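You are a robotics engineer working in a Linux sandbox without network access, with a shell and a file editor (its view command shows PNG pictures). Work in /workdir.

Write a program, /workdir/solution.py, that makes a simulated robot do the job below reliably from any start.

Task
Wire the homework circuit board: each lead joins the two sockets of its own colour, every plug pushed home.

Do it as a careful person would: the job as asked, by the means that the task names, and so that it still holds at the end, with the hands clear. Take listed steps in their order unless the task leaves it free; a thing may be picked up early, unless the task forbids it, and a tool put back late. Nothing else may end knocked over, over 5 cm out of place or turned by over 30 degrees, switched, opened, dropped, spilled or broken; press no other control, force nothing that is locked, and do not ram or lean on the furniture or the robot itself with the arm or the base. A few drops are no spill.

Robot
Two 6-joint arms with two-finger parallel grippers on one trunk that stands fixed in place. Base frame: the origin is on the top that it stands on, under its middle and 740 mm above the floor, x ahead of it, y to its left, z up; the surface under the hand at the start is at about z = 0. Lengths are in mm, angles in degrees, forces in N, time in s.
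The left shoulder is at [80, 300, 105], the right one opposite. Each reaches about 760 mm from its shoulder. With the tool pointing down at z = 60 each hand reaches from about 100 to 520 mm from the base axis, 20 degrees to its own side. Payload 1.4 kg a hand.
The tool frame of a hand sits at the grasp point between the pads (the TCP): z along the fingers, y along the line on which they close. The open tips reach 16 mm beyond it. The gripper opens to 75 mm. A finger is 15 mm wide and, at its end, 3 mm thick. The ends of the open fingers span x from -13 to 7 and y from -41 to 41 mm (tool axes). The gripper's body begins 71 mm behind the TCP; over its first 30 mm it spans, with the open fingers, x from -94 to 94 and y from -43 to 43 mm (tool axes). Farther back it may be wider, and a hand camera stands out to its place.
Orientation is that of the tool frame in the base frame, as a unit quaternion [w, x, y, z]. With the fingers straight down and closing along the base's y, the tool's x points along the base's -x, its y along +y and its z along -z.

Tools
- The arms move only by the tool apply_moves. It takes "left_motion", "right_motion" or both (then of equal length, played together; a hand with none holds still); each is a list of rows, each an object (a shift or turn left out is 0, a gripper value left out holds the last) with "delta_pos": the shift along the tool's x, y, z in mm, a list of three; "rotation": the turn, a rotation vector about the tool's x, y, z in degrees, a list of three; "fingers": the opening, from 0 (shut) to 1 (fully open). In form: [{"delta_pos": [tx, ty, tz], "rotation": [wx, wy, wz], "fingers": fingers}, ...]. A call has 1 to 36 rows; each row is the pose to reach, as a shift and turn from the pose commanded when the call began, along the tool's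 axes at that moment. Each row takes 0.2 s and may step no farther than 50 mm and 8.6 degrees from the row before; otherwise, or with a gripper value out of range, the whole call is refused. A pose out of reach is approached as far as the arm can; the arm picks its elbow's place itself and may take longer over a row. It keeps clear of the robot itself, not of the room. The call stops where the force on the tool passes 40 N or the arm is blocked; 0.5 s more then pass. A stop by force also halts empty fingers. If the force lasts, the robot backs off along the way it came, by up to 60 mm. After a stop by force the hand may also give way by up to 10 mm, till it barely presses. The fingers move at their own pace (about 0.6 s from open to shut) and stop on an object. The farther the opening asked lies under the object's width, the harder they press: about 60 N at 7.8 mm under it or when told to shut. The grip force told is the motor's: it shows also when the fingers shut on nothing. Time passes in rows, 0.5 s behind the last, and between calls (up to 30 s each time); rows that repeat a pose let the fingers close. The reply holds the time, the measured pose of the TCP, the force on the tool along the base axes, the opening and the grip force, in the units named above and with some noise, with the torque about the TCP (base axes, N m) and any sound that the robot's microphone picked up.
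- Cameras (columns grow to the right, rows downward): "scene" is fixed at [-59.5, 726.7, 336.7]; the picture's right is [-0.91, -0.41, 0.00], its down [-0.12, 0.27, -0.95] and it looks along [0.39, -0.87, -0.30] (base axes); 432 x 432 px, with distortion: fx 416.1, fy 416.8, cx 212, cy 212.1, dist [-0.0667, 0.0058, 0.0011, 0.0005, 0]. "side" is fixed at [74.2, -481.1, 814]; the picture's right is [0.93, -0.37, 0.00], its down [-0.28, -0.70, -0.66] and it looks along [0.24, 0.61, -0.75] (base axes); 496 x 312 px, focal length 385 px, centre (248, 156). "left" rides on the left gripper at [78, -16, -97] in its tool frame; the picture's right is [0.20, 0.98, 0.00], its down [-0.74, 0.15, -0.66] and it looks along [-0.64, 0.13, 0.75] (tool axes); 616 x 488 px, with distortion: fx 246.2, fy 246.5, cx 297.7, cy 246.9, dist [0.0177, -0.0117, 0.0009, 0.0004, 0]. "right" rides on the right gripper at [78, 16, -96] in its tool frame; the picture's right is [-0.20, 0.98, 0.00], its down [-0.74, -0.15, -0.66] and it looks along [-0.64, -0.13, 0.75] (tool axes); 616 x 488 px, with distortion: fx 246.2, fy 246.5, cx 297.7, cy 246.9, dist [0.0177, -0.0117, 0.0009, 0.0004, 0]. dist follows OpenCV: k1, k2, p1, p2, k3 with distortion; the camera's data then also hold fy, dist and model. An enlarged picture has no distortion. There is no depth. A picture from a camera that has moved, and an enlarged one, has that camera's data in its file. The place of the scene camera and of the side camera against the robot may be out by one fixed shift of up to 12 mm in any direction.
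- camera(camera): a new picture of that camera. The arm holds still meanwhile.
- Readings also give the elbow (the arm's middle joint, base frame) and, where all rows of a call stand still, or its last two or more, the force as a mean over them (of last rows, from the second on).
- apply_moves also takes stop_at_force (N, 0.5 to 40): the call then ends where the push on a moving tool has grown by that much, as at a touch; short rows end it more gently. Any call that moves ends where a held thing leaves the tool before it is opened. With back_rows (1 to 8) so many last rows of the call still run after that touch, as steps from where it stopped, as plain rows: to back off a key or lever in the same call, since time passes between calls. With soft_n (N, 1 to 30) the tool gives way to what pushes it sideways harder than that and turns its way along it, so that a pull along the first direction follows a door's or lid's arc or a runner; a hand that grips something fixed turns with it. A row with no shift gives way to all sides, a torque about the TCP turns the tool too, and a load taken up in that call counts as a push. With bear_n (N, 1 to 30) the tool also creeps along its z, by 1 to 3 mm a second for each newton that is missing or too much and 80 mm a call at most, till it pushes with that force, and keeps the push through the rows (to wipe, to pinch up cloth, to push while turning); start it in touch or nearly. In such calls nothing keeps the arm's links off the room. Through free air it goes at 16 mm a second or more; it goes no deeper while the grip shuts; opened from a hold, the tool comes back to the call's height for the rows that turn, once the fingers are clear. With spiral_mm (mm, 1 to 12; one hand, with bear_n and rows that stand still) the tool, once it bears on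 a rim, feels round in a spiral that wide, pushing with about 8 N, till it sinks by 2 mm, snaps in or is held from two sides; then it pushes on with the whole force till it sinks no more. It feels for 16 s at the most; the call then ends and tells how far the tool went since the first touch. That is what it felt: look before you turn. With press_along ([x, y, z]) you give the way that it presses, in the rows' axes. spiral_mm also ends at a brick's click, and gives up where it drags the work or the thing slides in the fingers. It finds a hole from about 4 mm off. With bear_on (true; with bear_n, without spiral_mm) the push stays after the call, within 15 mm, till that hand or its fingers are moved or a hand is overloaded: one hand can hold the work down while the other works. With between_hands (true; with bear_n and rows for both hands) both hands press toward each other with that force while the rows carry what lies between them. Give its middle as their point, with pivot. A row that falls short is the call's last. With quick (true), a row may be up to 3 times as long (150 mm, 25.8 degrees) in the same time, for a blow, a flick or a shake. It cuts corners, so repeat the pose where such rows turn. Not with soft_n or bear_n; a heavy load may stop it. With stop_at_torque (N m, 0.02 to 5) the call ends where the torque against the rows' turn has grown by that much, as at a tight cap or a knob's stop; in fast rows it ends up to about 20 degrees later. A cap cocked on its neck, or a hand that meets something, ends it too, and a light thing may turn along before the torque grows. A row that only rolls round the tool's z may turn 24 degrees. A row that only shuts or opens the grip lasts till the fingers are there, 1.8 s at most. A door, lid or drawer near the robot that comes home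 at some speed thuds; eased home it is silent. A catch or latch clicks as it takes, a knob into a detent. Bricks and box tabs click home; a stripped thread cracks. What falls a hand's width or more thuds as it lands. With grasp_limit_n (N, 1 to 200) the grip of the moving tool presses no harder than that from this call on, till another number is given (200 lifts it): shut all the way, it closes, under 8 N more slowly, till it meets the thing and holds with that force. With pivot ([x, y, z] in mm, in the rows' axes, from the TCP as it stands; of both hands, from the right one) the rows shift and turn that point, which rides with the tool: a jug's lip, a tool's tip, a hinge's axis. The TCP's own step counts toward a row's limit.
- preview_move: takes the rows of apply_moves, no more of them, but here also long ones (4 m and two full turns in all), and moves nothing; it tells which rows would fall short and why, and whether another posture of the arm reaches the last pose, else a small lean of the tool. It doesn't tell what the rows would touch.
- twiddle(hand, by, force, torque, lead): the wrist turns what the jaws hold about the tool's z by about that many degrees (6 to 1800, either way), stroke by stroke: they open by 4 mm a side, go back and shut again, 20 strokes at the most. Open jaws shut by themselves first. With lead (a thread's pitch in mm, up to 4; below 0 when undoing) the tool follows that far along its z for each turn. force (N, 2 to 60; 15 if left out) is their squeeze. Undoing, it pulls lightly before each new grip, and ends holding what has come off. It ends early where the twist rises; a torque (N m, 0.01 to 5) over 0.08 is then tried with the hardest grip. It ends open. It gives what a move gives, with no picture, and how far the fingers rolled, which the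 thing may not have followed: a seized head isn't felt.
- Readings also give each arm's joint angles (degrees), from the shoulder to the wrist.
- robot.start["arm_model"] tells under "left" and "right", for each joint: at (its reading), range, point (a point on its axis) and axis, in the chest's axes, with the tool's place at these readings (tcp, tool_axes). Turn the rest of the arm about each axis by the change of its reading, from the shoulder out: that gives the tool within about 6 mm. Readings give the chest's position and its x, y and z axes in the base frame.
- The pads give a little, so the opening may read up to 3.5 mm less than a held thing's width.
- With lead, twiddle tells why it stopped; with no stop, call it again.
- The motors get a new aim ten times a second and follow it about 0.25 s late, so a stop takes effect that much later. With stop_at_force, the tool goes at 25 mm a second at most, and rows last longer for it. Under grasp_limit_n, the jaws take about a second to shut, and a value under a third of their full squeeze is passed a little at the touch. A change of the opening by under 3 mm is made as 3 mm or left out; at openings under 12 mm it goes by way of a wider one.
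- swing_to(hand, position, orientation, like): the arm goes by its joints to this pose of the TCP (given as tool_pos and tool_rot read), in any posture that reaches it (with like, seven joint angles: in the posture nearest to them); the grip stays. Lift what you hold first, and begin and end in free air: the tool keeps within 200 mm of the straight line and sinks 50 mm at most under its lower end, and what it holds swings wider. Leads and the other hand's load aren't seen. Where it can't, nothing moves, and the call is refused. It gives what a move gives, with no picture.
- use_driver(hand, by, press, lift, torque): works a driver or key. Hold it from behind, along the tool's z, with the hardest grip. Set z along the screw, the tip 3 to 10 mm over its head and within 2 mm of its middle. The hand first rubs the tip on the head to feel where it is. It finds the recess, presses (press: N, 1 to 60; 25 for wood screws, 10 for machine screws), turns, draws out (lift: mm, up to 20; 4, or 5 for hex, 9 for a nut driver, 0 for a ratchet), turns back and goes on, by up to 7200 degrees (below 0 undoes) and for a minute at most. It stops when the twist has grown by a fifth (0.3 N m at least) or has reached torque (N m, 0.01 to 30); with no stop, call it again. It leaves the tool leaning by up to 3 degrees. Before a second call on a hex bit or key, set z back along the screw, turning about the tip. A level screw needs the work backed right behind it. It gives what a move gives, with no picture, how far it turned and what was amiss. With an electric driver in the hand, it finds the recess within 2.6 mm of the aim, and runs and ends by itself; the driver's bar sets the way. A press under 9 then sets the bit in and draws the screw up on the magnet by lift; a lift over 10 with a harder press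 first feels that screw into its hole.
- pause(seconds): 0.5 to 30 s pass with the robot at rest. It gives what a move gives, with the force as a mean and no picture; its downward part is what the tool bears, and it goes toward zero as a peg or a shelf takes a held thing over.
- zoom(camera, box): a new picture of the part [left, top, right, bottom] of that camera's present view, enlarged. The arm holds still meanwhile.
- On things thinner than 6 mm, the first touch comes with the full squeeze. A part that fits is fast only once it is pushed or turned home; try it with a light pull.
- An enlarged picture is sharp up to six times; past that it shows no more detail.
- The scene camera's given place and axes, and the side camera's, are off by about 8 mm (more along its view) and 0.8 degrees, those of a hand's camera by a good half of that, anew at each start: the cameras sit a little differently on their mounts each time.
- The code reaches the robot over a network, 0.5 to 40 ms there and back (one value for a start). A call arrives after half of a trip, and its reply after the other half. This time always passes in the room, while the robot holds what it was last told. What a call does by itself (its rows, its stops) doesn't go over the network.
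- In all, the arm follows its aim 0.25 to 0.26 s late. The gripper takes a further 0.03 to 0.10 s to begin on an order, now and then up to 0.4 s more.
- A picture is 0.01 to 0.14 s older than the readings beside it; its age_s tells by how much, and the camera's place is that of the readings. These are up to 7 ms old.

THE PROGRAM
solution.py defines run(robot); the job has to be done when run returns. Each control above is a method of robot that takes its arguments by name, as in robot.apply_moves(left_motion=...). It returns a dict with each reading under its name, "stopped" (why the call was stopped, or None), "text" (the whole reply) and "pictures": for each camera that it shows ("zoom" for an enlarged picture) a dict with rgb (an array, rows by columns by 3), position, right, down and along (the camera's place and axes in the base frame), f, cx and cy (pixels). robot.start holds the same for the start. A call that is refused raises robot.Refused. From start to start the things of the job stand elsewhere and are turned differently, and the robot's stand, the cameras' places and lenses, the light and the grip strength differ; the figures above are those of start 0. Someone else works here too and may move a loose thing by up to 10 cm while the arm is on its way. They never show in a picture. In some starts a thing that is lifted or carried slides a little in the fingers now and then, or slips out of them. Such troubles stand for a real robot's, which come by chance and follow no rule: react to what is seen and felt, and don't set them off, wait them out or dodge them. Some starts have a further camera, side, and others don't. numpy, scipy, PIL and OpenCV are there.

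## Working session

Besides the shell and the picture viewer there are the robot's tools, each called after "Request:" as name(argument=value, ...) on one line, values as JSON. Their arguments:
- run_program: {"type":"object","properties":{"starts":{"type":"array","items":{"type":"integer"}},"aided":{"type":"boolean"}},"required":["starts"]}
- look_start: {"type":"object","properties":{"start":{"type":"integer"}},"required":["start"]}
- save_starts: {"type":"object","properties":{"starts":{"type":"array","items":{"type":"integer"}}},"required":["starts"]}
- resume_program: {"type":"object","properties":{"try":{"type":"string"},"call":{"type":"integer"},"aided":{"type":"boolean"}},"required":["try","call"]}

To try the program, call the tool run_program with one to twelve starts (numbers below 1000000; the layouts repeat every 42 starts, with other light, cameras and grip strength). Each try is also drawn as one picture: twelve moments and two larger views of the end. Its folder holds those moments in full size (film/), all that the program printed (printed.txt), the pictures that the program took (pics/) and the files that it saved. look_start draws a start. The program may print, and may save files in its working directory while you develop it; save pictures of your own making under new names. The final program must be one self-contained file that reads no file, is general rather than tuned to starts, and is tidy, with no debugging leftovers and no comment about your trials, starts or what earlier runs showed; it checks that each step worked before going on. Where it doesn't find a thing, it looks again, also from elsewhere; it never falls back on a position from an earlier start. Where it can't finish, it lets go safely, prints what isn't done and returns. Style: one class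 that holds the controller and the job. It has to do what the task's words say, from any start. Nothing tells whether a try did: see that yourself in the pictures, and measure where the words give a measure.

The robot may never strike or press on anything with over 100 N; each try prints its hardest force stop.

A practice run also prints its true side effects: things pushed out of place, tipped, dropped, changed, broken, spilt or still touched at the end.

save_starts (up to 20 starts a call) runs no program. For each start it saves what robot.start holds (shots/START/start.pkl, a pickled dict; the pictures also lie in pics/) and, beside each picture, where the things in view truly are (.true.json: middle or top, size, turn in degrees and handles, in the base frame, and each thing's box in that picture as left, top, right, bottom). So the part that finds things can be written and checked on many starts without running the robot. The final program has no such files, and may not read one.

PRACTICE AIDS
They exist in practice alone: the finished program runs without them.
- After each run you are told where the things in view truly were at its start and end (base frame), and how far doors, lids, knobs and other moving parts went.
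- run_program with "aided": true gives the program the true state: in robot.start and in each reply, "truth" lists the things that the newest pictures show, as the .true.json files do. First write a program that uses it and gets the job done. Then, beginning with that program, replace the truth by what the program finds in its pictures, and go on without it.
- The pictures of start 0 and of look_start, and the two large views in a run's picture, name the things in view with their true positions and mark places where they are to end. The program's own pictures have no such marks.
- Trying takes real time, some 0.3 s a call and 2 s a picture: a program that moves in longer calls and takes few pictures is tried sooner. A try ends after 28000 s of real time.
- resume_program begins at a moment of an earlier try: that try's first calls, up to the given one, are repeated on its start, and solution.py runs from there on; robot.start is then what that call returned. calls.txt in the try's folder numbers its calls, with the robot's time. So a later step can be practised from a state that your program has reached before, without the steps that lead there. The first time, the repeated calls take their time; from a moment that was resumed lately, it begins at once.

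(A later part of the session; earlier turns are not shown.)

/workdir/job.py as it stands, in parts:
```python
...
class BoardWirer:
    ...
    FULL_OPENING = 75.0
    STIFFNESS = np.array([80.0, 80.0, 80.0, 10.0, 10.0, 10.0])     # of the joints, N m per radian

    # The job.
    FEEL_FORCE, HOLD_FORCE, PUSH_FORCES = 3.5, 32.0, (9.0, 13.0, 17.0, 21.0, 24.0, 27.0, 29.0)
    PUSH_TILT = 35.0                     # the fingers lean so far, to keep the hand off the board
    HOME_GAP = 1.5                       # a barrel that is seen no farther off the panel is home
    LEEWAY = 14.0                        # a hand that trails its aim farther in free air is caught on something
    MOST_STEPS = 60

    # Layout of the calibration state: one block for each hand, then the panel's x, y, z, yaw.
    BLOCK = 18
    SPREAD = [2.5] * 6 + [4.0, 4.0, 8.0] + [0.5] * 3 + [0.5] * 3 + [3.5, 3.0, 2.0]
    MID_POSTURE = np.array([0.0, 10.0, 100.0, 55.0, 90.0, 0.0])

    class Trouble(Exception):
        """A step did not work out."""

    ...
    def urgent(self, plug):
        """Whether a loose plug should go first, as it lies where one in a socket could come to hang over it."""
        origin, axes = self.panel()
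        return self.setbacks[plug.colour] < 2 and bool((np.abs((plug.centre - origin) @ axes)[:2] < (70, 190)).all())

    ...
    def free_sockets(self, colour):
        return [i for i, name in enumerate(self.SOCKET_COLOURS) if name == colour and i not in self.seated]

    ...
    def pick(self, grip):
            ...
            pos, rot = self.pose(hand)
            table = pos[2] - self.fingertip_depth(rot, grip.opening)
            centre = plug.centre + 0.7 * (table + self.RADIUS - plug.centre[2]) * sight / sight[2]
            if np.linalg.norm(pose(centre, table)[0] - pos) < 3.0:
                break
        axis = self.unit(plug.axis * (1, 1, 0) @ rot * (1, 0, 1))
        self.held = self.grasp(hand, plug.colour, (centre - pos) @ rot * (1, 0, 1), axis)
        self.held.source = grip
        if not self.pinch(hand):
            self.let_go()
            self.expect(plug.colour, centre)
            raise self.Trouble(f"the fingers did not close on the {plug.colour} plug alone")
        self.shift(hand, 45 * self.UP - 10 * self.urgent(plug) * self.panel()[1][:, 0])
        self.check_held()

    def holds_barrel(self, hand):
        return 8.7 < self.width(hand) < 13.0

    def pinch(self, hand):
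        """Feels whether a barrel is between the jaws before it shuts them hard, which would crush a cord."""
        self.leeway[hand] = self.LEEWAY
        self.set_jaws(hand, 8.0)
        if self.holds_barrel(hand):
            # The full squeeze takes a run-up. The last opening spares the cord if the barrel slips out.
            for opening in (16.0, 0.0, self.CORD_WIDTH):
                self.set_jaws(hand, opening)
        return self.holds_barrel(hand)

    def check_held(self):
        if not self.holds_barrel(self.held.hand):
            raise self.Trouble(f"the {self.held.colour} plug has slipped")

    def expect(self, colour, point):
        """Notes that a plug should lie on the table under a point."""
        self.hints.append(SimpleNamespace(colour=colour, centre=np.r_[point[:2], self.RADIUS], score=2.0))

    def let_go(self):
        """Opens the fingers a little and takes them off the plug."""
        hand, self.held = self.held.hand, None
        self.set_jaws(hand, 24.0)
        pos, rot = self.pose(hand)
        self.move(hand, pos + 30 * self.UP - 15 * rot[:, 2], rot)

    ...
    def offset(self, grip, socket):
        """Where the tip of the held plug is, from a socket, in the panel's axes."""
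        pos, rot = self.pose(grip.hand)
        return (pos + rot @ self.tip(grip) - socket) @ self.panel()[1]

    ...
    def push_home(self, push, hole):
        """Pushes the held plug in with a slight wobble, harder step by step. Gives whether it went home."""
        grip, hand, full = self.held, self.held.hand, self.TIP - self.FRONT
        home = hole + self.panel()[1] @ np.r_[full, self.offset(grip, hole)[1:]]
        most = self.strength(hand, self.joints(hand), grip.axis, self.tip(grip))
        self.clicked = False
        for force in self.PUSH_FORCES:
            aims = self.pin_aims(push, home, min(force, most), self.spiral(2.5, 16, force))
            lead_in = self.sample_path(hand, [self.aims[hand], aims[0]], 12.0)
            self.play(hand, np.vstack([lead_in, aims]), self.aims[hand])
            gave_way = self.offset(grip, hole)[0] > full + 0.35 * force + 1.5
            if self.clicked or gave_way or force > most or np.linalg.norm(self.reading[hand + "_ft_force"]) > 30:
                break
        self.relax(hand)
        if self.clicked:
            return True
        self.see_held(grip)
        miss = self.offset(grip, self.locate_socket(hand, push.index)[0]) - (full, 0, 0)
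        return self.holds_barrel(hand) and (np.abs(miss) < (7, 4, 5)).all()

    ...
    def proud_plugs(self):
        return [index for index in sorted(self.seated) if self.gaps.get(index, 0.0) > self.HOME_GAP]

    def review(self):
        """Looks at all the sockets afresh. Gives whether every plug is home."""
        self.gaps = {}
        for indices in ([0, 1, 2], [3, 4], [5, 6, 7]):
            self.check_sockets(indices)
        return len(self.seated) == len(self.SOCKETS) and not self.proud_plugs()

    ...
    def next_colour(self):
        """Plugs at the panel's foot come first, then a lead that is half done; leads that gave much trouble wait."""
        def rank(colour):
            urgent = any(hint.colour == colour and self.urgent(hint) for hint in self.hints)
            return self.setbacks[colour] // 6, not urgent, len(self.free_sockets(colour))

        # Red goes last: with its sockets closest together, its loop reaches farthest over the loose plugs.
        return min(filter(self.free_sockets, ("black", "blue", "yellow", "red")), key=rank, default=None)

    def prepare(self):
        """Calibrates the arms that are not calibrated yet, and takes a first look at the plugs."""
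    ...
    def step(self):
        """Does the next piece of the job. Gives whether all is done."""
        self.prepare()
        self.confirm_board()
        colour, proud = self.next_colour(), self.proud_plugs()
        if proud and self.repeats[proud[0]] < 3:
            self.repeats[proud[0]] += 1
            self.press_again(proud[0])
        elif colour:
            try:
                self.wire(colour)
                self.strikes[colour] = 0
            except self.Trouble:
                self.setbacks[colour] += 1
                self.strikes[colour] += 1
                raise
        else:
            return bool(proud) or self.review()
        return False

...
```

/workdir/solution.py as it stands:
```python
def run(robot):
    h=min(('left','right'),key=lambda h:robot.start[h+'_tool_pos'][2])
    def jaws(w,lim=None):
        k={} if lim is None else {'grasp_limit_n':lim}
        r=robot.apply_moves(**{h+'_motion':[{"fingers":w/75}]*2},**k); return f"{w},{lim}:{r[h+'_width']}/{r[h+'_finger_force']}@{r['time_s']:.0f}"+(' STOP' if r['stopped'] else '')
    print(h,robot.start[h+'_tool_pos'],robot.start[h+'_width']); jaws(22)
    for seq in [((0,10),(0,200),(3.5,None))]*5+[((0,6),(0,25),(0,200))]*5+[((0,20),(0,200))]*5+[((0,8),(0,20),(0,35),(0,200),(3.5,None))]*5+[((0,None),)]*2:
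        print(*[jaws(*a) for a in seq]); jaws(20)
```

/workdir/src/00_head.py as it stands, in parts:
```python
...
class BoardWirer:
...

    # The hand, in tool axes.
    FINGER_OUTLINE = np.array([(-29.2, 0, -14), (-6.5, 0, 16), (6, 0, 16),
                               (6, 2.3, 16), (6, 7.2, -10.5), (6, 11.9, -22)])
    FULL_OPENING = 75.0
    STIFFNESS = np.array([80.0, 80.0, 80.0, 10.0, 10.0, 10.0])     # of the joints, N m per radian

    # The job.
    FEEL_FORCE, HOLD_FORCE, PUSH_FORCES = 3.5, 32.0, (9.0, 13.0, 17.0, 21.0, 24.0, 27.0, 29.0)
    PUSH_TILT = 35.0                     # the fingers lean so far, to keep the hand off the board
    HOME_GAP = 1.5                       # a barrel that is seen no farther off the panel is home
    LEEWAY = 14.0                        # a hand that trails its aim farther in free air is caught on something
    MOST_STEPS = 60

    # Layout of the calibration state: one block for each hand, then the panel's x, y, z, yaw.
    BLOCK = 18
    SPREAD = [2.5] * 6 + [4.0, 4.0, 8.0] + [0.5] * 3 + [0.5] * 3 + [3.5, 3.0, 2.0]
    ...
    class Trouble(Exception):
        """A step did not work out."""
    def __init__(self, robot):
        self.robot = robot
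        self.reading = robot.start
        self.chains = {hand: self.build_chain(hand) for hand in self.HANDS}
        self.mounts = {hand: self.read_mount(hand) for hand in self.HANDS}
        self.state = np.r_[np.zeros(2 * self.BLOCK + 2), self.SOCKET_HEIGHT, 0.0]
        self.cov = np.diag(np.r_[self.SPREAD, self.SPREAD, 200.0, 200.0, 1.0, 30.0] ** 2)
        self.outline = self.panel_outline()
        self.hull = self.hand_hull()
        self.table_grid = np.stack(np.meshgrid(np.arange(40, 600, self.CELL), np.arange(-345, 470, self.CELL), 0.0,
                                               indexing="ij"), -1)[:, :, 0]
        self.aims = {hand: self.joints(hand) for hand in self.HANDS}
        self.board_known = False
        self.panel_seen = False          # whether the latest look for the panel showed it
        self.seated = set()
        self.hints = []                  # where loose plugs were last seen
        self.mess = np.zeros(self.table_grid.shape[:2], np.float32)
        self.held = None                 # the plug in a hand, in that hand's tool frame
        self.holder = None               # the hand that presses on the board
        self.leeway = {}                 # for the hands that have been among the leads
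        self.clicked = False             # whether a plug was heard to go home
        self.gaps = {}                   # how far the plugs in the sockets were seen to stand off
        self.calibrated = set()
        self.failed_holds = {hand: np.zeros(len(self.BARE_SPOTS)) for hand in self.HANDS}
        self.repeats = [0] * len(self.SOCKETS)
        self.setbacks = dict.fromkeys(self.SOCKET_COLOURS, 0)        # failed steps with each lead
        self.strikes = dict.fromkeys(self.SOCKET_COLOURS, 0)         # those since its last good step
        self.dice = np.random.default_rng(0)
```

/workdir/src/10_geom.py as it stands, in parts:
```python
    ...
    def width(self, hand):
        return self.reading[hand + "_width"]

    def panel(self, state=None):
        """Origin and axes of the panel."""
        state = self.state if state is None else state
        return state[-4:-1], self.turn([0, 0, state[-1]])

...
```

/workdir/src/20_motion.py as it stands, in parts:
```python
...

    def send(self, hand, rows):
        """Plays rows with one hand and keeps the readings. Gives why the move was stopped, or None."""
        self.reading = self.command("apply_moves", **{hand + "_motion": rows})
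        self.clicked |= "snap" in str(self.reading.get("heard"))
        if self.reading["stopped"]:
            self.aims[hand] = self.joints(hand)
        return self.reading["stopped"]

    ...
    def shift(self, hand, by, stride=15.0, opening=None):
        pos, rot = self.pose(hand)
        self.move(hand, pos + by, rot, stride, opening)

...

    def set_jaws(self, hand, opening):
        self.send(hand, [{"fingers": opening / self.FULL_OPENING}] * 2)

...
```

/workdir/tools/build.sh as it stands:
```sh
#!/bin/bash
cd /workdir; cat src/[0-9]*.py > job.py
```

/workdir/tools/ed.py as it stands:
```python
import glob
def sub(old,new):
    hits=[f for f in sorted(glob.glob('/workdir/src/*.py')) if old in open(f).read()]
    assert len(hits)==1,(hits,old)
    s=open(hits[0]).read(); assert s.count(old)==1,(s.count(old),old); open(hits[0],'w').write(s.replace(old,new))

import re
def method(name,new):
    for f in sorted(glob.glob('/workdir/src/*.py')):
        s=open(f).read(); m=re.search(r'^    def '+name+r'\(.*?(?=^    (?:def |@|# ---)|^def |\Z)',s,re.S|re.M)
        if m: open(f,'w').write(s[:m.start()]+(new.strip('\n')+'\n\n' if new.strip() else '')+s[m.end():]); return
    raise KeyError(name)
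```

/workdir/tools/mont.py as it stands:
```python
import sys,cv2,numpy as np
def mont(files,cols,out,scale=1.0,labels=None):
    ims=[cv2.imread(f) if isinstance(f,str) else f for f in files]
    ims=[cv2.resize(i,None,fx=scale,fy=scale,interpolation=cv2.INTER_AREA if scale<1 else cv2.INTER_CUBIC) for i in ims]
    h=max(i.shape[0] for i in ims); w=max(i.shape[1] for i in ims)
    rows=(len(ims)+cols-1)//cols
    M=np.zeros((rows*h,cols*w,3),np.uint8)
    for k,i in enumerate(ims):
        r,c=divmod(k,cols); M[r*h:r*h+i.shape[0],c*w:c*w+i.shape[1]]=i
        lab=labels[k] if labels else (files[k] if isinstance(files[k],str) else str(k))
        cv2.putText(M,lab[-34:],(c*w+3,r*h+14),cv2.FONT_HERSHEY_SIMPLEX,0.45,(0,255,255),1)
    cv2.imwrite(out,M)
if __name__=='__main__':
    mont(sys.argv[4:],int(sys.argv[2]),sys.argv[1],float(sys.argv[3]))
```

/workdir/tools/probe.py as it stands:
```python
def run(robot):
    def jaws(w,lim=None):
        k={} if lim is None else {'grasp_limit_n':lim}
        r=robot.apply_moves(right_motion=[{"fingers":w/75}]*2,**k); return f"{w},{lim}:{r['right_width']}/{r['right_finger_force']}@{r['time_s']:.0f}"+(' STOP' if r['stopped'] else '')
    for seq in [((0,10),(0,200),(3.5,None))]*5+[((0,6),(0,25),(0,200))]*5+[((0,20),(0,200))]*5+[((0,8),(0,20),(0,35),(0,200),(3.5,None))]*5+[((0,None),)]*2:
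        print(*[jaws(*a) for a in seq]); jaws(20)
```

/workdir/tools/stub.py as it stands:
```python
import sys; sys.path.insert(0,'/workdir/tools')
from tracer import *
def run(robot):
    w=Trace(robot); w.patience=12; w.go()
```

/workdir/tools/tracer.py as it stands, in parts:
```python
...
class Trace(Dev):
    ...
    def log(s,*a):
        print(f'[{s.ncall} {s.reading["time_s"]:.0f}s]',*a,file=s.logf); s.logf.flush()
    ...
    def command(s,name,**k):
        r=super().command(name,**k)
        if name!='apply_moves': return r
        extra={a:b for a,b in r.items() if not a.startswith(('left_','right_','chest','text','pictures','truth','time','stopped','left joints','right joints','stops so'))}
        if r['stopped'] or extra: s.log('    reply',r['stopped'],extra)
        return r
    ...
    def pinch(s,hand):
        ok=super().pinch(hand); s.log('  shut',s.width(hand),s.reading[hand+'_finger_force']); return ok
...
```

```bash
cd /workdir && cp solution.py tools/probe.py; cp job.py solution.py
```

```text
(no output)
```

```bash
cd /workdir && grep -n "pinch\|set_jaws" tools/tracer.py | cut -c1-220; python3 - <<'E'
import sys; sys.path.insert(0,'tools')
from ed import *
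sub('''    def send(self, hand, rows):''','''    def send(self, hand, rows, **options):''')
sub('''self.command("apply_moves", **{hand + "_motion": rows})''','''self.command("apply_moves", **{hand + "_motion": rows}, **options)''')
method('set_jaws','''    def set_jaws(self, hand, opening, limit=200.0):
        """Moves the fingers, which press no harder than a limit. Gives the opening that they come to."""
        self.send(hand, [{"fingers": opening / self.FULL_OPENING}] * 2, grasp_limit_n=limit)
        return self.width(hand)
''')
method('pinch','''    def pinch(self, hand):
        """Shuts the jaws gently. Gives whether they hold a barrel alone, which yields less than a cord beside it."""
        self.leeway[hand] = self.LEEWAY
        for again in range(2):          # the first pinch may have to straighten the barrel
            if again:
                self.set_jaws(hand, 17.0)
            light = self.set_jaws(hand, 0.0, 6.0)
            if light < 1.5 * self.RADIUS or light - self.set_jaws(hand, 0.0, 22.0) < 1.15:
                return self.holds_barrel(hand)
        return False

    def clamp(self, hand):
        """Squeezes a pinched barrel hard. The last opening spares the cord if the barrel slips out."""
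        for opening in (0.0, self.CORD_WIDTH):
            self.set_jaws(hand, opening)
''')
sub('''        if not self.pinch(hand):
            self.let_go()
            self.expect(plug.colour, centre)
            raise self.Trouble(f"the fingers did not close on the {plug.colour} plug alone")
        self.shift(hand, 45 * self.UP - 10 * self.urgent(plug) * self.panel()[1][:, 0])
        self.check_held()
''','''        alone = self.pinch(hand)
        if alone:
            self.clamp(hand)
        if not self.holds_barrel(hand):
            self.let_go()
            self.expect(plug.colour, centre)
            raise self.Trouble(f"the fingers did not close on the {plug.colour} plug")
        self.shift(hand, 45 * self.UP - 10 * self.urgent(plug) * self.panel()[1][:, 0])
        self.check_held()
        if not (alone or grip.landing):
            raise self.Trouble(f"something is caught in the fingers with the {plug.colour} plug")
''')
sub('''        self.pinch(hand)
        self.check_held()
''','''        self.pinch(hand)
        self.check_held()
        self.clamp(hand)
''')
E
bash tools/build.sh; sed -n 33,60p tools/tracer.py | cut -c1-200
```

```text
45:    def pinch(s,hand):
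46:        ok=super().pinch(hand); s.log('  shut',s.width(hand),s.reading[hand+'_finger_force']); return ok
        g=super().plan(plugs)
        s.log('PLAN',g.plug.colour,g.plug.centre[:2].round(),g.hand,'flip',g.flip,'skew',g.skew,'roll',g.roll,'tilt',g.tilt,'ahead %.1f'%g.ahead,'open',g.opening,'cost %.1f'%g.cost,'land',g.landing an
    def edge_score(s,*a):
        e=super().edge_score(*a); s._e=e.max(); return e
    def retrace(s,view,plug,reach):
        f=super().retrace(view,plug,reach)
        s.log('  low look' if reach<10 else '  HOVER retrace',f.centre,'%.0f'%s.bearing(f.axis),'edge %.2f'%s._e)
        return f
    def touch_down(s,hand,pos,rot):
        super().touch_down(hand,pos,rot); s.log('  touch',hand,'off',s.pose(hand)[0]-pos,'F',s.reading[hand+'_ft_force'])
    def pick(s,g):
        super().pick(g); s.log('  picked w',s.width(g.hand),s.reading[g.hand+'_finger_force'],'held',s.held.centre)
    def pinch(s,hand):
        ok=super().pinch(hand); s.log('  shut',s.width(hand),s.reading[hand+'_finger_force']); return ok
    def lag(s,hand):
        l=super().lag(hand)
        if sys._getframe(1).f_code.co_name=='glide': s._lags.append(np.linalg.norm(l))
        return l
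    def glide(s,hand,*a):
        s._lags=[]
        try: super().glide(hand,*a)
        finally:
            if len(s._lags)>1 or max(s._lags,default=0)>9: s.log('  glide',hand,'lags',np.round(s._lags),'to',s.pose(hand)[0].round())
    def permitted(s,hand,pos,rot):
        n=s.ncall; ok=super().permitted(hand,pos,rot)
        if s.ncall>n: s.log('  preview',hand,pos.round(),'%.0f'%s.foot_gap(pos,rot),ok)
        return ok
    def see_held(s,g):
```

```bash
cd /workdir && python3 - <<'E'
import sys; sys.path.insert(0,'tools')
from ed import *
sub('''        """Looks at all the sockets afresh. Gives whether every plug is home."""''','''        """Looks at all the sockets afresh. Gives whether nothing is left to be tried."""''')
sub('''        return len(self.seated) == len(self.SOCKETS) and not self.proud_plugs()''','''        return not (self.next_colour() or self.proud_plugs())''')
sub('''        return min(filter(self.free_sockets, ("black", "blue", "yellow", "red")), key=rank, default=None)''',
'''        return min((colour for colour in ("black", "blue", "yellow", "red")
                    if self.free_sockets(colour) and self.strikes[colour] < self.MOST_STRIKES), key=rank, default=None)''')
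sub('''    MOST_STEPS = 60
''','''    MOST_STEPS, MOST_STRIKES = 70, 16
''')
sub('''Gives whether all is done."""
        self.prepare()''','''Gives whether it is over."""
        self.prepare()''')
p='tools/tracer.py'; s=open(p).read()
s=s.replace("""        ok=super().pinch(hand); s.log('  shut',s.width(hand),s.reading[hand+'_finger_force']); return ok
""","""        s._j=[]; ok=super().pinch(hand); s.log('  shut',*s._j,ok); return ok
    def set_jaws(s,hand,opening,limit=200.0):
        w=super().set_jaws(hand,opening,limit)
        if limit<100: s._j.append(f"{w}/{s.reading[hand+'_finger_force']:.0f}")
        return w
""")
open(p,'w').write(s)
E
bash tools/build.sh; awk 'length>120' job.py; cp tools/stub.py solution.py
```

```text
(no output)
```

Request:
run_program(starts=[37,38], aided=true)

```text
start 37: the program ran to its end; ended at 1100 s after 793 calls; force stops 0; side effects: none; picture: runs/054_start37/film.png
truly, at the start (base frame, mm): yellow test lead middle [131.0, 35.0, 5.0]; yellow banana plug middle [105.0, 162.0, 6.0], turned 0.0 degrees; yellow banana plug middle [146.0, 162.0, 6.0], turned 0.0 degrees; blue test lead middle [189.0, 36.0, 5.0]; blue banana plug middle [171.0, 162.0, 6.0], turned 0.0 degrees; blue banana plug middle [213.0, 162.0, 7.0], turned 5.0 degrees; red test lead middle [267.0, -277.0, 5.0]; red banana plug middle [150.0, -264.0, 6.0], turned 74.0 degrees; red banana plug middle [162.0, -225.0, 6.0], turned 74.0 degrees; black test lead middle [212.0, 129.0, 4.0]; black banana plug middle [251.0, 244.0, 6.0], turned -29.0 degrees; black banana plug middle [286.0, 224.0, 6.0], turned -29.0 degrees; homework circuit board middle [402.0, 39.0, 62.0], turned -94.0 degrees; yellow fish t-shirt middle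 [376.0, 578.0, 32.0], its own corners (two of the hem, then the upper outer ends) [[358.0, 569.0, 21.0], [379.0, 563.0, 1.0], [395.0, 638.0, 1.0], [400.0, 473.0, 8.0]], the middle of its top edge [438.0, 574.0, 1.0], 19% lying open
truly, at the end (base frame, mm): yellow test lead middle [233.0, 85.0, 26.0]; yellow banana plug middle [359.0, 187.0, 45.0], turned -94.0 degrees; yellow banana plug middle [342.0, -18.0, 45.0], turned -94.0 degrees; blue test lead middle [269.0, 36.0, 25.0]; blue banana plug middle [355.0, 146.0, 45.0], turned -93.0 degrees; blue banana plug middle [338.0, -59.0, 45.0], turned 85.0 degrees; red test lead middle [328.0, 63.0, 49.0]; red banana plug middle [345.0, 23.0, 45.0], turned -94.0 degrees; red banana plug middle [352.0, 105.0, 45.0], turned -94.0 degrees; black test lead middle [250.0, -9.0, 22.0]; black banana plug middle [335.0, -99.0, 45.0], turned -94.0 degrees; black banana plug middle [348.0, 64.0, 45.0], turned -94.0 degrees; yellow fish t-shirt middle [376.0, 578.0, 32.0], its own corners (two of the hem, then the upper outer ends) [[358.0, 569.0, 21.0], [379.0, 563.0, 1.0], [395.0, 638.0, 1.0], [400.0, 473.0, 8.0]], the middle of its top edge [438.0, 574.0, 1.0], 19% lying open; homework circuit board middle [407.0, 39.0, 62.0], turned -95.0 degrees
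the yellow plug cannot be pushed in as it is held
the red plug cannot be pushed in as it is held
seated [0, 1, 2, 3, 4, 5, 6, 7] calls 793 real 2610 s

start 38: the program ran to its end; ended at 1161 s after 814 calls; force stops 0; side effects: none; picture: runs/054_start38/film.png
truly, at the start (base frame, mm): yellow test lead middle [164.0, 59.0, 6.0]; yellow banana plug middle [149.0, 186.0, 6.0], turned 0.0 degrees; yellow banana plug middle [189.0, 186.0, 6.0], turned 0.0 degrees; blue test lead middle [280.0, 116.0, 4.0]; blue banana plug middle [250.0, 241.0, 6.0], turned 3.0 degrees; blue banana plug middle [291.0, 243.0, 6.0], turned 4.0 degrees; red test lead middle [328.0, -242.0, 5.0]; red banana plug middle [211.0, -234.0, 6.0], turned 77.0 degrees; red banana plug middle [221.0, -195.0, 6.0], turned 77.0 degrees; black test lead middle [300.0, 7.0, 4.0]; black banana plug middle [278.0, 124.0, 6.0], turned 4.0 degrees; black banana plug middle [320.0, 127.0, 6.0], turned 5.0 degrees; homework circuit board middle [455.0, 82.0, 62.0], turned -72.0 degrees; yellow fish t-shirt middle [426.0, 578.0, 32.0], its own corners (two of the hem, then the upper outer ends) [[408.0, 569.0, 21.0], [429.0, 563.0, 1.0], [445.0, 638.0, 1.0], [450.0, 473.0, 8.0]], the middle of its top edge [488.0, 574.0, 1.0], 19% lying open
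truly, at the end (base frame, mm): yellow test lead middle [276.0, 65.0, 26.0]; yellow banana plug middle [354.0, 199.0, 45.0], turned -71.0 degrees; yellow banana plug middle [418.0, 5.0, 45.0], turned -71.0 degrees; blue test lead middle [297.0, 21.0, 17.0]; blue banana plug middle [367.0, 160.0, 45.0], turned -70.0 degrees; blue banana plug middle [431.0, -34.0, 45.0], turned 107.0 degrees; red test lead middle [324.0, 45.0, 40.0]; red banana plug middle [405.0, 44.0, 45.0], turned -72.0 degrees; red banana plug middle [380.0, 121.0, 45.0], turned -72.0 degrees; black test lead middle [314.0, -31.0, 22.0]; black banana plug middle [393.0, 82.0, 45.0], turned -71.0 degrees; black banana plug middle [444.0, -73.0, 45.0], turned -71.0 degrees; yellow fish t-shirt middle [426.0, 578.0, 32.0], its own corners (two of the hem, then the upper outer ends) [[408.0, 569.0, 21.0], [429.0, 563.0, 1.0], [445.0, 638.0, 1.0], [450.0, 473.0, 8.0]], the middle of its top edge [488.0, 574.0, 1.0], 19% lying open; homework circuit board middle [456.0, 82.0, 62.0], turned -72.0 degrees
the pin of the black plug did not meet the panel
the black plug cannot be pushed in as it is held
seated [0, 1, 2, 3, 4, 5, 6, 7] calls 814 real 3115 s
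```

```bash
cd /workdir && cp runs/job_044.py solution.py; for d in runs/054_*; do echo $d; grep " shut " $d/trace.txt | cut -d' ' -f6- | tr '\n' '|'; echo; grep -E "  push |holding|pushed|CHECK" $d/trace.txt | sed 's/fit.*board/board/; s/cost.*//; s/turn.*//' | cut -c1-110 | head -34; done
```

```text
runs/054_start37
11.6/6 11.2/23 True|11.6/10 11.2/23 True|11.6/8 11.2/23 True|11.9/4 11.2/20 True|11.6/7 11.2/22 True|11.6/7 11.2/20 True|11.9/8 11.6/21 True|11.6/7 11.2/21 True|11.9/7 11.6/20 True|11.6/19 11.6/19 True|11.6/9 11.2/22 True|11.6/6 11.2/22 True|11.6/8 11.6/22 True|
[66 97s]   push 3 roll -30.0 holder [ 36. -79.  36.] hd 0 tilt 20 force 32 
[75 110s]   holding [ 31.7 -81.6  27.3] F [1.0, 0.3, 27.7] 
[88 138s]    pushed True snap True at 13 N grip 56.3
[100 153s] CHECK 3 gap -0.5 board [352.1  42.5] -4.0
[136 194s]   push 7 roll 15.0 holder [20. -8. 36.] hd 0 tilt 44 force 32 
[145 208s]   holding [14.8 -8.1 27. ] F [0.4, 1.0, 29.5] 
[158 235s]    pushed True snap True at 13 N grip 56.6
[168 251s] CHECK 7 gap -0.8 board [352.1  42.5] -4.0
[201 292s]   push 6 roll 0.0 holder [20. 88. 36.] hd 15 tilt 60 force 32 
[208 302s]   holding [-17.2 100.8  48.7] F [-1.4, 2.0, -1.2] 
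[219 314s]   push 1 roll 30.0 holder [ 32. 156.  36.] hd -90 tilt 60 force 32 
[228 327s]   holding [ 29.7 154.5  29. ] F [2.1, 0.6, 28.6] 
[244 365s]    pushed True snap True at 17 N grip 55.5
[270 396s] CHECK 1 gap -0.5 board [352.1  42.5] -4.0
[295 431s]   push 6 roll 30.0 holder [34. -7. 36.] hd -15 tilt 12 force 32 
[304 443s]   holding [33.2 -4.2 29.5] F [1.1, -0.9, 29.0] 
[317 467s]    pushed True snap True at 9 N grip 55.3
[327 481s] CHECK 6 gap -0.8 board [352.1  42.5] -4.0
[360 524s]   push 5 roll 0.0 holder [ 32. 156.  36.] hd 90 tilt 4 force 32 
[369 535s]   holding [ 28.8 158.   30.4] F [-0.8, 0.5, 26.0] 
[381 557s]    pushed True snap True at 13 N grip 55.8
[393 571s] CHECK 5 gap -0.8 board [353.1  41.6] -3.0
[464 653s] TROUBLE the yellow plug cannot be pushed in as it is held
[518 722s]   push 0 roll 0.0 holder [34. -7. 36.] hd 15 tilt 36 force 32 
[528 737s]   holding [25.9 -9.7 23.4] F [0.1, -1.1, 28.4] 
[540 759s]    pushed True snap True at 13 N grip 56.0
[550 775s] CHECK 0 gap -0.8 board [353.1  41.6] -3.0
[639 885s]   push 2 roll -15.0 holder [ 36. -79.  36.] hd -15 tilt 20 force 32 
[648 898s]   holding [ 31.7 -82.1  26.7] F [-0.1, -0.4, 28.4] 
[663 930s]    pushed True snap True at 21 N grip 55.9
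[674 945s] CHECK 2 gap -0.5 board [357.2  43.4] -5.0
[699 977s] TROUBLE the red plug cannot be pushed in as it is held
[737 1027s]   push 4 roll 0.0 holder [  20. -154.   36.] hd 75 tilt 60 force 32 
[746 1040s]   holding [  17.  -159.4   24.2] F [-3.2, 0.4, 28.4] 
runs/054_start38
12.7/4 11.4/19 12.0/6 11.4/20 True|13.6/4 11.6/19 12.7/7 11.6/21 True|12.0/6 11.6/21 True|11.7/7 11.2/20 True|12.0/5 11.6/18 True|11.7/7 11.2/18 True|11.6/8 11.3/21 True|11.7/6 11.3/18 True|11.6/10 11.4/21 True|11.7/7 11.2/20 True|11.9/9 11.6/20 True|11.7/7 11.3/18 True|11.6/7 11.1/20 True|
[69 111s]   push 7 roll 15.0 holder [20. -8. 36.] hd 15 tilt 52 force 32 
[78 125s]   holding [18.8 -0.2 26.6] F [0.6, 0.7, 28.9] 
[91 153s]    pushed True snap True at 13 N grip 50.3
[101 168s] CHECK 7 gap -0.8 board [407.4  66.5] 18.0
[137 220s]   push 3 roll 15.0 holder [ 16. 123.  36.] hd -60 tilt 52 force 32 
[146 233s]   holding [ 16.2 128.3  26.5] F [2.5, 0.2, 28.8] 
[219 332s] TROUBLE the black plug cannot be pushed in as it is held
[254 370s]   push 1 roll 0.0 holder [ 36. -79.  36.] hd 30 tilt 28 force 32 
[263 384s]   holding [ 26.8 -83.9  26. ] F [-0.6, -1.3, 26.5] 
[278 421s]    pushed True snap True at 9 N grip 50.8
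[288 436s] CHECK 1 gap -0.5 board [408.4  66.5] 18.0
[346 503s]   push 6 roll 30.0 holder [34. -7. 36.] hd 15 tilt 44 force 32 
[355 517s]   holding [29.9 -2.8 26.6] F [-2.7, 2.3, 29.0] 
[368 545s]    pushed True snap True at 13 N grip 51.0
[380 563s] CHECK 6 gap -1.0 board [408.4  66.5] 18.0
[408 599s]   push 3 roll 15.0 holder [ 16. 123.  36.] hd -60 tilt 52 force 32 
[417 612s]   holding [ 17.9 131.3  26.3] F [-0.5, 0.4, 28.6] 
[428 631s]    pushed True snap True at 9 N grip 50.9
[448 657s] CHECK 3 gap -0.5 board [408.4  66.5] 18.0
[475 692s]   push 5 roll 15.0 holder [20. 88. 36.] hd 30 tilt 60 force 32 
[484 704s]   holding [20.2 91.9 28.4] F [1.5, 0.3, 31.1] 
[496 727s]    pushed True snap True at 13 N grip 50.8
[507 742s] CHECK 5 gap -0.8 board [408.4  66.5] 18.0
[574 823s]   push 0 roll 0.0 holder [ 36. -79.  36.] hd 30 tilt 28 force 32 
[583 836s]   holding [ 26.  -84.1  26.3] F [1.0, 1.7, 27.7] 
[595 858s]    pushed True snap True at 13 N grip 50.9
[605 873s] CHECK 0 gap -0.8 board [408.4  66.5] 18.0
[680 971s]   push 2 roll -15.0 holder [ 36. -79.  36.] hd 30 tilt 28 force 32 
[689 985s]   holding [ 27.6 -82.9  26. ] F [1.0, 1.8, 29.0] 
[702 1012s]    pushed True snap True at 13 N grip 51.4
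[712 1027s] CHECK 2 gap -0.8 board [408.4  66.5] 18.0
[752 1075s]   push 4 roll 0.0 holder [  20. -154.   36.] hd 90 tilt 52 force 32 
[761 1088s]   holding [  25.  -157.    25.1] F [-3.1, 1.5, 26.9] 
[775 1120s]    pushed True snap True at 13 N grip 46.6
```

```bash
cd /workdir; cmp runs/job_044.py solution.py; python3 - <<'E'
for run in ('044_start37','044_start38'):
    L=[l.split() for l in open(f'/workdir/runs/{run}/calls.txt')]
    t=[0]+[float(l[1]) for l in L]; k=['']+[l[3][0] for l in L]
    s=''.join(x or ' ' for x in k)
    import re
    print(run)
    for m in re.finditer('azcac',s):
        i=m.end(); j=i
        while s[j]=='a': j+=1
        print(i,' '.join('%.1f'%(t[n]-t[n-1]) for n in range(i,min(j,i+14))),'then',s[j:j+8])
E
```

```text
044_start37
69 1.2 1.1 0.7 0.8 1.3 1.1 1.2 3.0 then zcazcaca
84 5.0 4.9 4.8 4.3 2.1 1.2 2.4 0.9 1.2 3.9 0.9 1.2 1.2 1.6 then czaaaacz
139 1.1 1.2 0.7 0.7 1.8 1.5 1.5 3.0 then zcazcaca
154 5.0 4.5 4.3 2.0 1.1 3.3 1.0 1.1 3.8 0.9 1.1 2.5 then czaaaaaa
203 1.0 0.8 0.7 0.7 1.4 1.1 1.1 1.1 3.2 then zaaaazca
221 1.2 1.3 0.8 0.7 1.3 1.2 1.2 2.9 then zcazcaca
236 5.0 4.9 5.0 4.7 4.3 4.4 2.3 0.8 1.2 2.5 0.7 1.1 5.0 0.7 then czaczaaa
298 1.0 1.1 0.8 0.7 1.3 1.2 1.1 2.9 then zcazcaca
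313 5.2 4.9 4.7 1.8 0.9 1.9 0.9 1.1 3.8 0.9 1.1 2.7 then czaaaaaa
363 1.2 1.1 0.7 0.9 1.1 1.1 1.0 2.9 then zcazcaca
378 5.0 4.5 4.2 1.7 1.1 2.0 0.7 0.9 3.6 0.9 1.1 2.5 then czaaaaaa
462 1.2 1.1 0.7 0.8 1.3 1.2 1.1 2.9 then zcazcaca
477 5.0 4.9 4.5 4.4 2.1 1.1 2.2 0.7 1.1 3.8 1.0 1.1 2.9 then czaacaaa
592 1.0 1.3 0.7 0.7 1.4 1.1 1.1 3.6 then zcazcaca
607 5.1 4.5 1.5 1.2 2.1 0.7 1.2 3.7 1.0 1.1 1.4 1.5 1.1 then czaaaaaa
655 1.2 1.2 0.7 0.7 1.8 1.5 1.6 3.0 then zcazcaca
670 5.1 4.5 4.1 4.4 4.1 4.1 2.8 0.7 then zcaaaaaa
044_start38
69 1.2 1.1 0.7 0.8 2.0 1.5 1.5 2.7 then zcazcaca
84 5.1 4.7 4.4 2.4 0.7 1.1 3.5 1.0 1.2 5.0 0.9 1.1 2.3 then czaaaaaa
130 1.2 1.3 0.8 0.7 1.8 1.5 1.4 2.9 then zcazcaca
145 5.0 4.9 4.9 4.9 5.0 4.7 4.3 2.1 1.2 3.1 0.9 1.1 4.0 0.9 then czaczzaz
229 1.0 1.3 0.7 0.8 1.7 1.5 1.5 2.9 then zcazcaca
244 5.1 4.9 4.7 4.3 2.2 0.8 0.9 3.5 1.0 1.1 4.7 0.9 1.1 1.1 then czaaczac
345 1.0 1.1 0.7 0.7 1.6 1.3 1.3 2.9 then zcazcaca
360 5.0 4.8 1.7 1.1 2.7 0.7 1.2 4.3 0.9 1.1 1.3 0.7 0.9 0.8 then czaczzpa
413 1.2 1.2 0.7 0.7 1.7 1.3 1.4 2.9 then zcazcaca
428 5.0 4.8 4.3 2.1 0.9 2.9 0.8 1.1 3.9 1.0 1.1 1.4 1.8 then czaaaaaa
516 1.4 1.3 0.7 0.7 1.7 1.5 1.4 2.7 then zcazcaca
531 5.1 4.9 4.7 4.1 4.4 2.1 then zcaacazc
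550 5.0 4.9 5.0 4.9 4.9 1.6 3.4 0.9 1.1 4.2 3.5 1.5 0.9 1.7 then czaazaza
592 1.0 1.3 0.7 0.7 1.9 1.5 1.6 2.9 then zcazcaca
607 5.1 4.5 4.3 1.9 1.2 3.6 0.9 1.2 4.1 1.0 1.1 2.4 then czaacaaa
699 1.3 1.1 0.8 0.7 1.8 1.5 1.3 3.0 then zcazcaca
714 5.0 4.9 4.8 4.3 1.9 1.1 3.1 1.0 1.1 4.2 0.9 1.1 2.5 then czaaaaaa
763 1.2 1.2 0.7 0.7 1.7 1.6 1.3 2.9 then zcazcaca
778 5.1 4.9 4.9 4.6 4.1 1.7 1.1 3.4 1.0 0.9 4.5 1.0 1.1 2.2 then czaaczzz
```

```bash
cd /workdir && cat > tools/slides.py <<'E'
import re,glob,sys,numpy as np,collections
T=collections.defaultdict(list); per={}
for f in sorted(sum((glob.glob(f'/workdir/runs/{p}_*/trace.txt') for p in sys.argv[1:]),[])):
    last=None; cur=None; forces=[]
    for l in open(f):
        m=re.search(r'  push (\d) roll (\S+) holder \[\s*(\S+)\s+(\S+)',l)
        if m: cur=(int(m[1]),round(float(m[4])/39)); fm=[]
        m=re.search(r'pushed (\w+) snap \w+ at (\d+) N',l)
        if m and cur: fm.append(int(m[2])); forces.append(int(m[2]))
        m=re.search(r'CHECK \d.*board \[\s*(\S+)\s+(\S+?)\s*\] (\S+)',l)
        if m:
            yaw=np.radians(float(m[3])); p=np.array([float(m[1])+50*np.cos(yaw),float(m[2])+50*np.sin(yaw)])
            if cur and fm and last is not None: T[cur].append((max(fm),np.linalg.norm(p-last)))
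            last=p; cur=None
    per[f.split('/')[-2]]=forces
for k in sorted(T):
    by=collections.defaultdict(list)
    for f,d in T[k]: by[f].append(d)
    print('sock',k[0],'y',(3.5-k[0])*41,'hold',k[1]*39,' '.join(f'{f}N:n{len(v)},slid{[int(x) for x in v if x>2.5]}'.replace(',slid[]','') for f,v in sorted(by.items())))
print(collections.Counter(int(np.median(v)) for v in per.values() if v))
E
python3 tools/slides.py 023 025 027 028 033 038 041 054
```

```text
sock 0 y 143.5 hold -78 9N:n30 13N:n39,slid[18] 17N:n1,slid[8]
sock 0 y 143.5 hold 0 9N:n3 13N:n5
sock 1 y 102.5 hold -78 9N:n14 13N:n14 17N:n1,slid[7]
sock 1 y 102.5 hold 156 9N:n18 13N:n26 17N:n7 21N:n1
sock 2 y 61.5 hold -78 9N:n37,slid[21] 13N:n35,slid[11] 17N:n3 21N:n2,slid[8, 3]
sock 2 y 61.5 hold 156 13N:n3
sock 3 y 20.5 hold -156 13N:n1
sock 3 y 20.5 hold -78 9N:n1
sock 3 y 20.5 hold 78 9N:n4 13N:n4 17N:n2
sock 3 y 20.5 hold 117 9N:n15 13N:n12 17N:n5,slid[4]
sock 3 y 20.5 hold 156 9N:n1 13N:n3
sock 4 y -20.5 hold -156 9N:n32 13N:n33 17N:n8 21N:n2
sock 4 y -20.5 hold -117 13N:n4
sock 4 y -20.5 hold 78 13N:n1
sock 5 y -61.5 hold -156 9N:n2 13N:n3 17N:n1 27N:n1
sock 5 y -61.5 hold 78 9N:n26 13N:n42 17N:n3 24N:n1,slid[12]
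sock 5 y -61.5 hold 156 13N:n1
sock 6 y -102.5 hold -156 9N:n4 13N:n8 17N:n3
sock 6 y -102.5 hold 0 9N:n36 13N:n24 17N:n1 27N:n1,slid[13]
sock 6 y -102.5 hold 78 9N:n3
sock 7 y -143.5 hold 0 9N:n16,slid[4] 13N:n15
Counter({13: 43, 11: 19, 9: 18})
```

```bash
cd /workdir && python3 - <<'E'
import re,glob
n=0
for f in sorted(sum((glob.glob(f'/workdir/runs/{p}_*/trace.txt') for p in '027 028 033 038 041 054'.split()),[])):
    seq=[]
    for l in open(f):
        m=re.search(r'tip push_ \[\s*(\S+)',l)
        if m: seq.append(round(float(m[1])))
        m=re.search(r'pushed (\w+) snap (\w+) at (\d+) N',l)
        if m:
            if int(m[3])>13 or m[2]=='False': print(f.split('/')[-2].replace('_start','_'),m[1][0]+m[2][0],*seq,end=' | ')
            seq=[]
E
```

```text
027_0 TT 14 16 18 22 16 | 027_23 TT 13 16 20 15 | 027_25 TT 12 15 19 16 | 027_25 TF 13 16 17 20 24 41 11 | 027_25 TT 12 15 16 18 19 22 14 | 027_27 TT 14 17 22 14 | 027_27 TT 14 16 20 15 | 027_27 TT 13 16 29 26 | 027_29 TT 14 16 23 17 | 027_29 TT 13 16 19 16 | 027_5 TT 14 18 21 14 | 027_5 TT 13 17 19 14 | 028_46 TT 13 17 20 15 | 028_49 TT 13 17 19 15 | 028_49 TT 14 19 23 14 | 028_50 TT 14 17 22 15 | 028_64 TT 14 16 21 15 | 028_64 TT 9 12 16 12 | 028_65 TT 12 16 20 14 | 028_65 TF 14 17 18 28 38 15 | 028_65 TT 10 15 16 18 19 22 14 | 028_69 TT 13 17 19 15 | 028_70 TT 15 18 22 14 | 028_71 TT 13 16 19 14 | 033_51 TT 13 16 19 15 | 033_52 FF 5 12 25 76 11 | 033_53 FF 23 25 27 30 27 | 033_53 FF 18 20 24 27 29 29 36 | 033_53 FF 24 4 | 033_54 TT 14 17 21 15 | 033_54 TT 13 16 19 15 | 033_56 TT 13 17 34 30 | 033_57 TT 13 19 26 22 | 033_58 TT 12 15 18 14 | 033_86 TT 14 16 19 15 | 033_86 TT 12 15 19 16 | 038_59 TT 13 17 21 14 | 038_66 TT 13 16 19 15 | 038_69 TT 12 14 16 28 23 | 038_70 TT 14 19 22 14 | 038_71 TT 13 16 20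 14 | 041_107 TT 13 16 22 14 | 041_107 FF 12 30 26 | 041_87 TT 14 17 20 15 | 041_88 TT 13 17 20 14 | 041_90 TT 14 18 23 14 | 041_90 TT 13 14 17 20 16 | 041_92 TT 13 16 20 15 | 041_93 TT 13 16 20 14 | 041_93 TT 13 16 18 19 21 23 14 | 041_94 FF 8 9 13 42 25 | 041_94 FF 7 12 26 25 | 054_37 TT 14 18 21 14 | 054_37 TT 14 15 17 25 20 | 
```

```bash
cd /workdir && python3 - <<'E'
import sys; sys.path.insert(0,'tools')
from ed import *
sub('''(9.0, 13.0, 17.0, 21.0, 24.0, 27.0, 29.0)''','''(9.0, *range(13, 30, 2))''')
sub('''        self.clicked = False
        for force''','''        self.clicked, depth = False, np.inf
        for force''')
sub('''            gave_way = self.offset(grip, hole)[0] > full + 0.35 * force + 1.5
''','''            before, depth = depth, self.offset(grip, hole)[0]
            gave_way = depth > min(full + 0.35 * force + 1.5, before + 7.0)
''')
E
bash tools/build.sh; sed -n 256,320p runs/044_start38/calls.txt | awk '{printf "%s%s ",$1,substr($4,1,1)}'; cat > solution.py <<'E'
def run(robot):
    for c in ('left','right'):
        r=robot.camera(camera=c)
    print([(t['name'][:5],t['centre'],t['yaw'],t['tilt']) for t in r.get('truth') or [] if 'blue ban' in t['name']])
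E
```

```text
256a 257a 258a 259a 260a 261a 262a 263a 264a 265a 266a 267a 268a 269a 270a 271c 272z 273a 274a 275c 276z 277a 278c 279z 280a 281c 282z 283a 284a 285a 286z 287a 288z 289a 290a 291a 292a 293a 294a 295a 296a 297a 298a 299a 300a 301a 302a 303a 304a 305a 306a 307a 308a 309a 310a 311a 312a 313a 314a 315a 316a 317a 318a 319a 320a 
```

Request:
resume_program(try="044_start38", call=266, aided=true)

```text
start 38: the program ran to its end; ended at 411 s after 2 calls; force stops 0; side effects: none; picture: runs/055_start38/film.png
truly, at the start (base frame, mm): yellow test lead middle [164.0, 59.0, 6.0]; yellow banana plug middle [149.0, 186.0, 6.0], turned 0.0 degrees; yellow banana plug middle [189.0, 186.0, 6.0], turned 0.0 degrees; blue test lead middle [280.0, 116.0, 4.0]; blue banana plug middle [250.0, 241.0, 6.0], turned 3.0 degrees; blue banana plug middle [291.0, 243.0, 6.0], turned 4.0 degrees; red test lead middle [328.0, -242.0, 5.0]; red banana plug middle [211.0, -234.0, 6.0], turned 77.0 degrees; red banana plug middle [221.0, -195.0, 6.0], turned 77.0 degrees; black test lead middle [300.0, 7.0, 4.0]; black banana plug middle [278.0, 124.0, 6.0], turned 4.0 degrees; black banana plug middle [320.0, 127.0, 6.0], turned 5.0 degrees; homework circuit board middle [455.0, 82.0, 62.0], turned -72.0 degrees; yellow fish t-shirt middle [426.0, 578.0, 32.0], its own corners (two of the hem, then the upper outer ends) [[408.0, 569.0, 21.0], [429.0, 563.0, 1.0], [445.0, 638.0, 1.0], [450.0, 473.0, 8.0]], the middle of its top edge [488.0, 574.0, 1.0], 19% lying open
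truly, at the end (base frame, mm): yellow test lead middle [164.0, 59.0, 6.0]; yellow banana plug middle [149.0, 186.0, 6.0], turned 0.0 degrees; yellow banana plug middle [189.0, 186.0, 6.0], turned 0.0 degrees; blue test lead middle [318.0, 6.0, 18.0]; blue banana plug middle [363.0, 168.0, 6.0], turned -2.0 degrees; blue banana plug middle [431.0, -35.0, 45.0], turned -71.0 degrees; red test lead middle [328.0, -242.0, 5.0]; red banana plug middle [211.0, -234.0, 6.0], turned 77.0 degrees; red banana plug middle [221.0, -195.0, 6.0], turned 77.0 degrees; black test lead middle [311.0, -29.0, 26.0]; black banana plug middle [392.0, 82.0, 45.0], turned -71.0 degrees; black banana plug middle [444.0, -73.0, 45.0], turned -71.0 degrees; yellow fish t-shirt middle [426.0, 578.0, 32.0], its own corners (two of the hem, then the upper outer ends) [[408.0, 569.0, 21.0], [429.0, 563.0, 1.0], [445.0, 638.0, 1.0], [450.0, 473.0, 8.0]], the middle of its top edge [488.0, 574.0, 1.0], 19% lying open; homework circuit board middle [456.0, 82.0, 62.0], turned -72.0 degrees
[('blue ', [363.0, 168.0, 6.0], -2.0, 90), ('blue ', [431.0, -35.0, 45.0], -71.0, 90)]
```

```bash
cd /workdir && cp runs/job_044.py solution.py; d=$(ls -d runs/0*_start38 | tail -1); python3 tools/mont.py viz/a.png 2 0.9 $(ls $d/pics/*.png | tail -2)
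```

```text
(no output)
```

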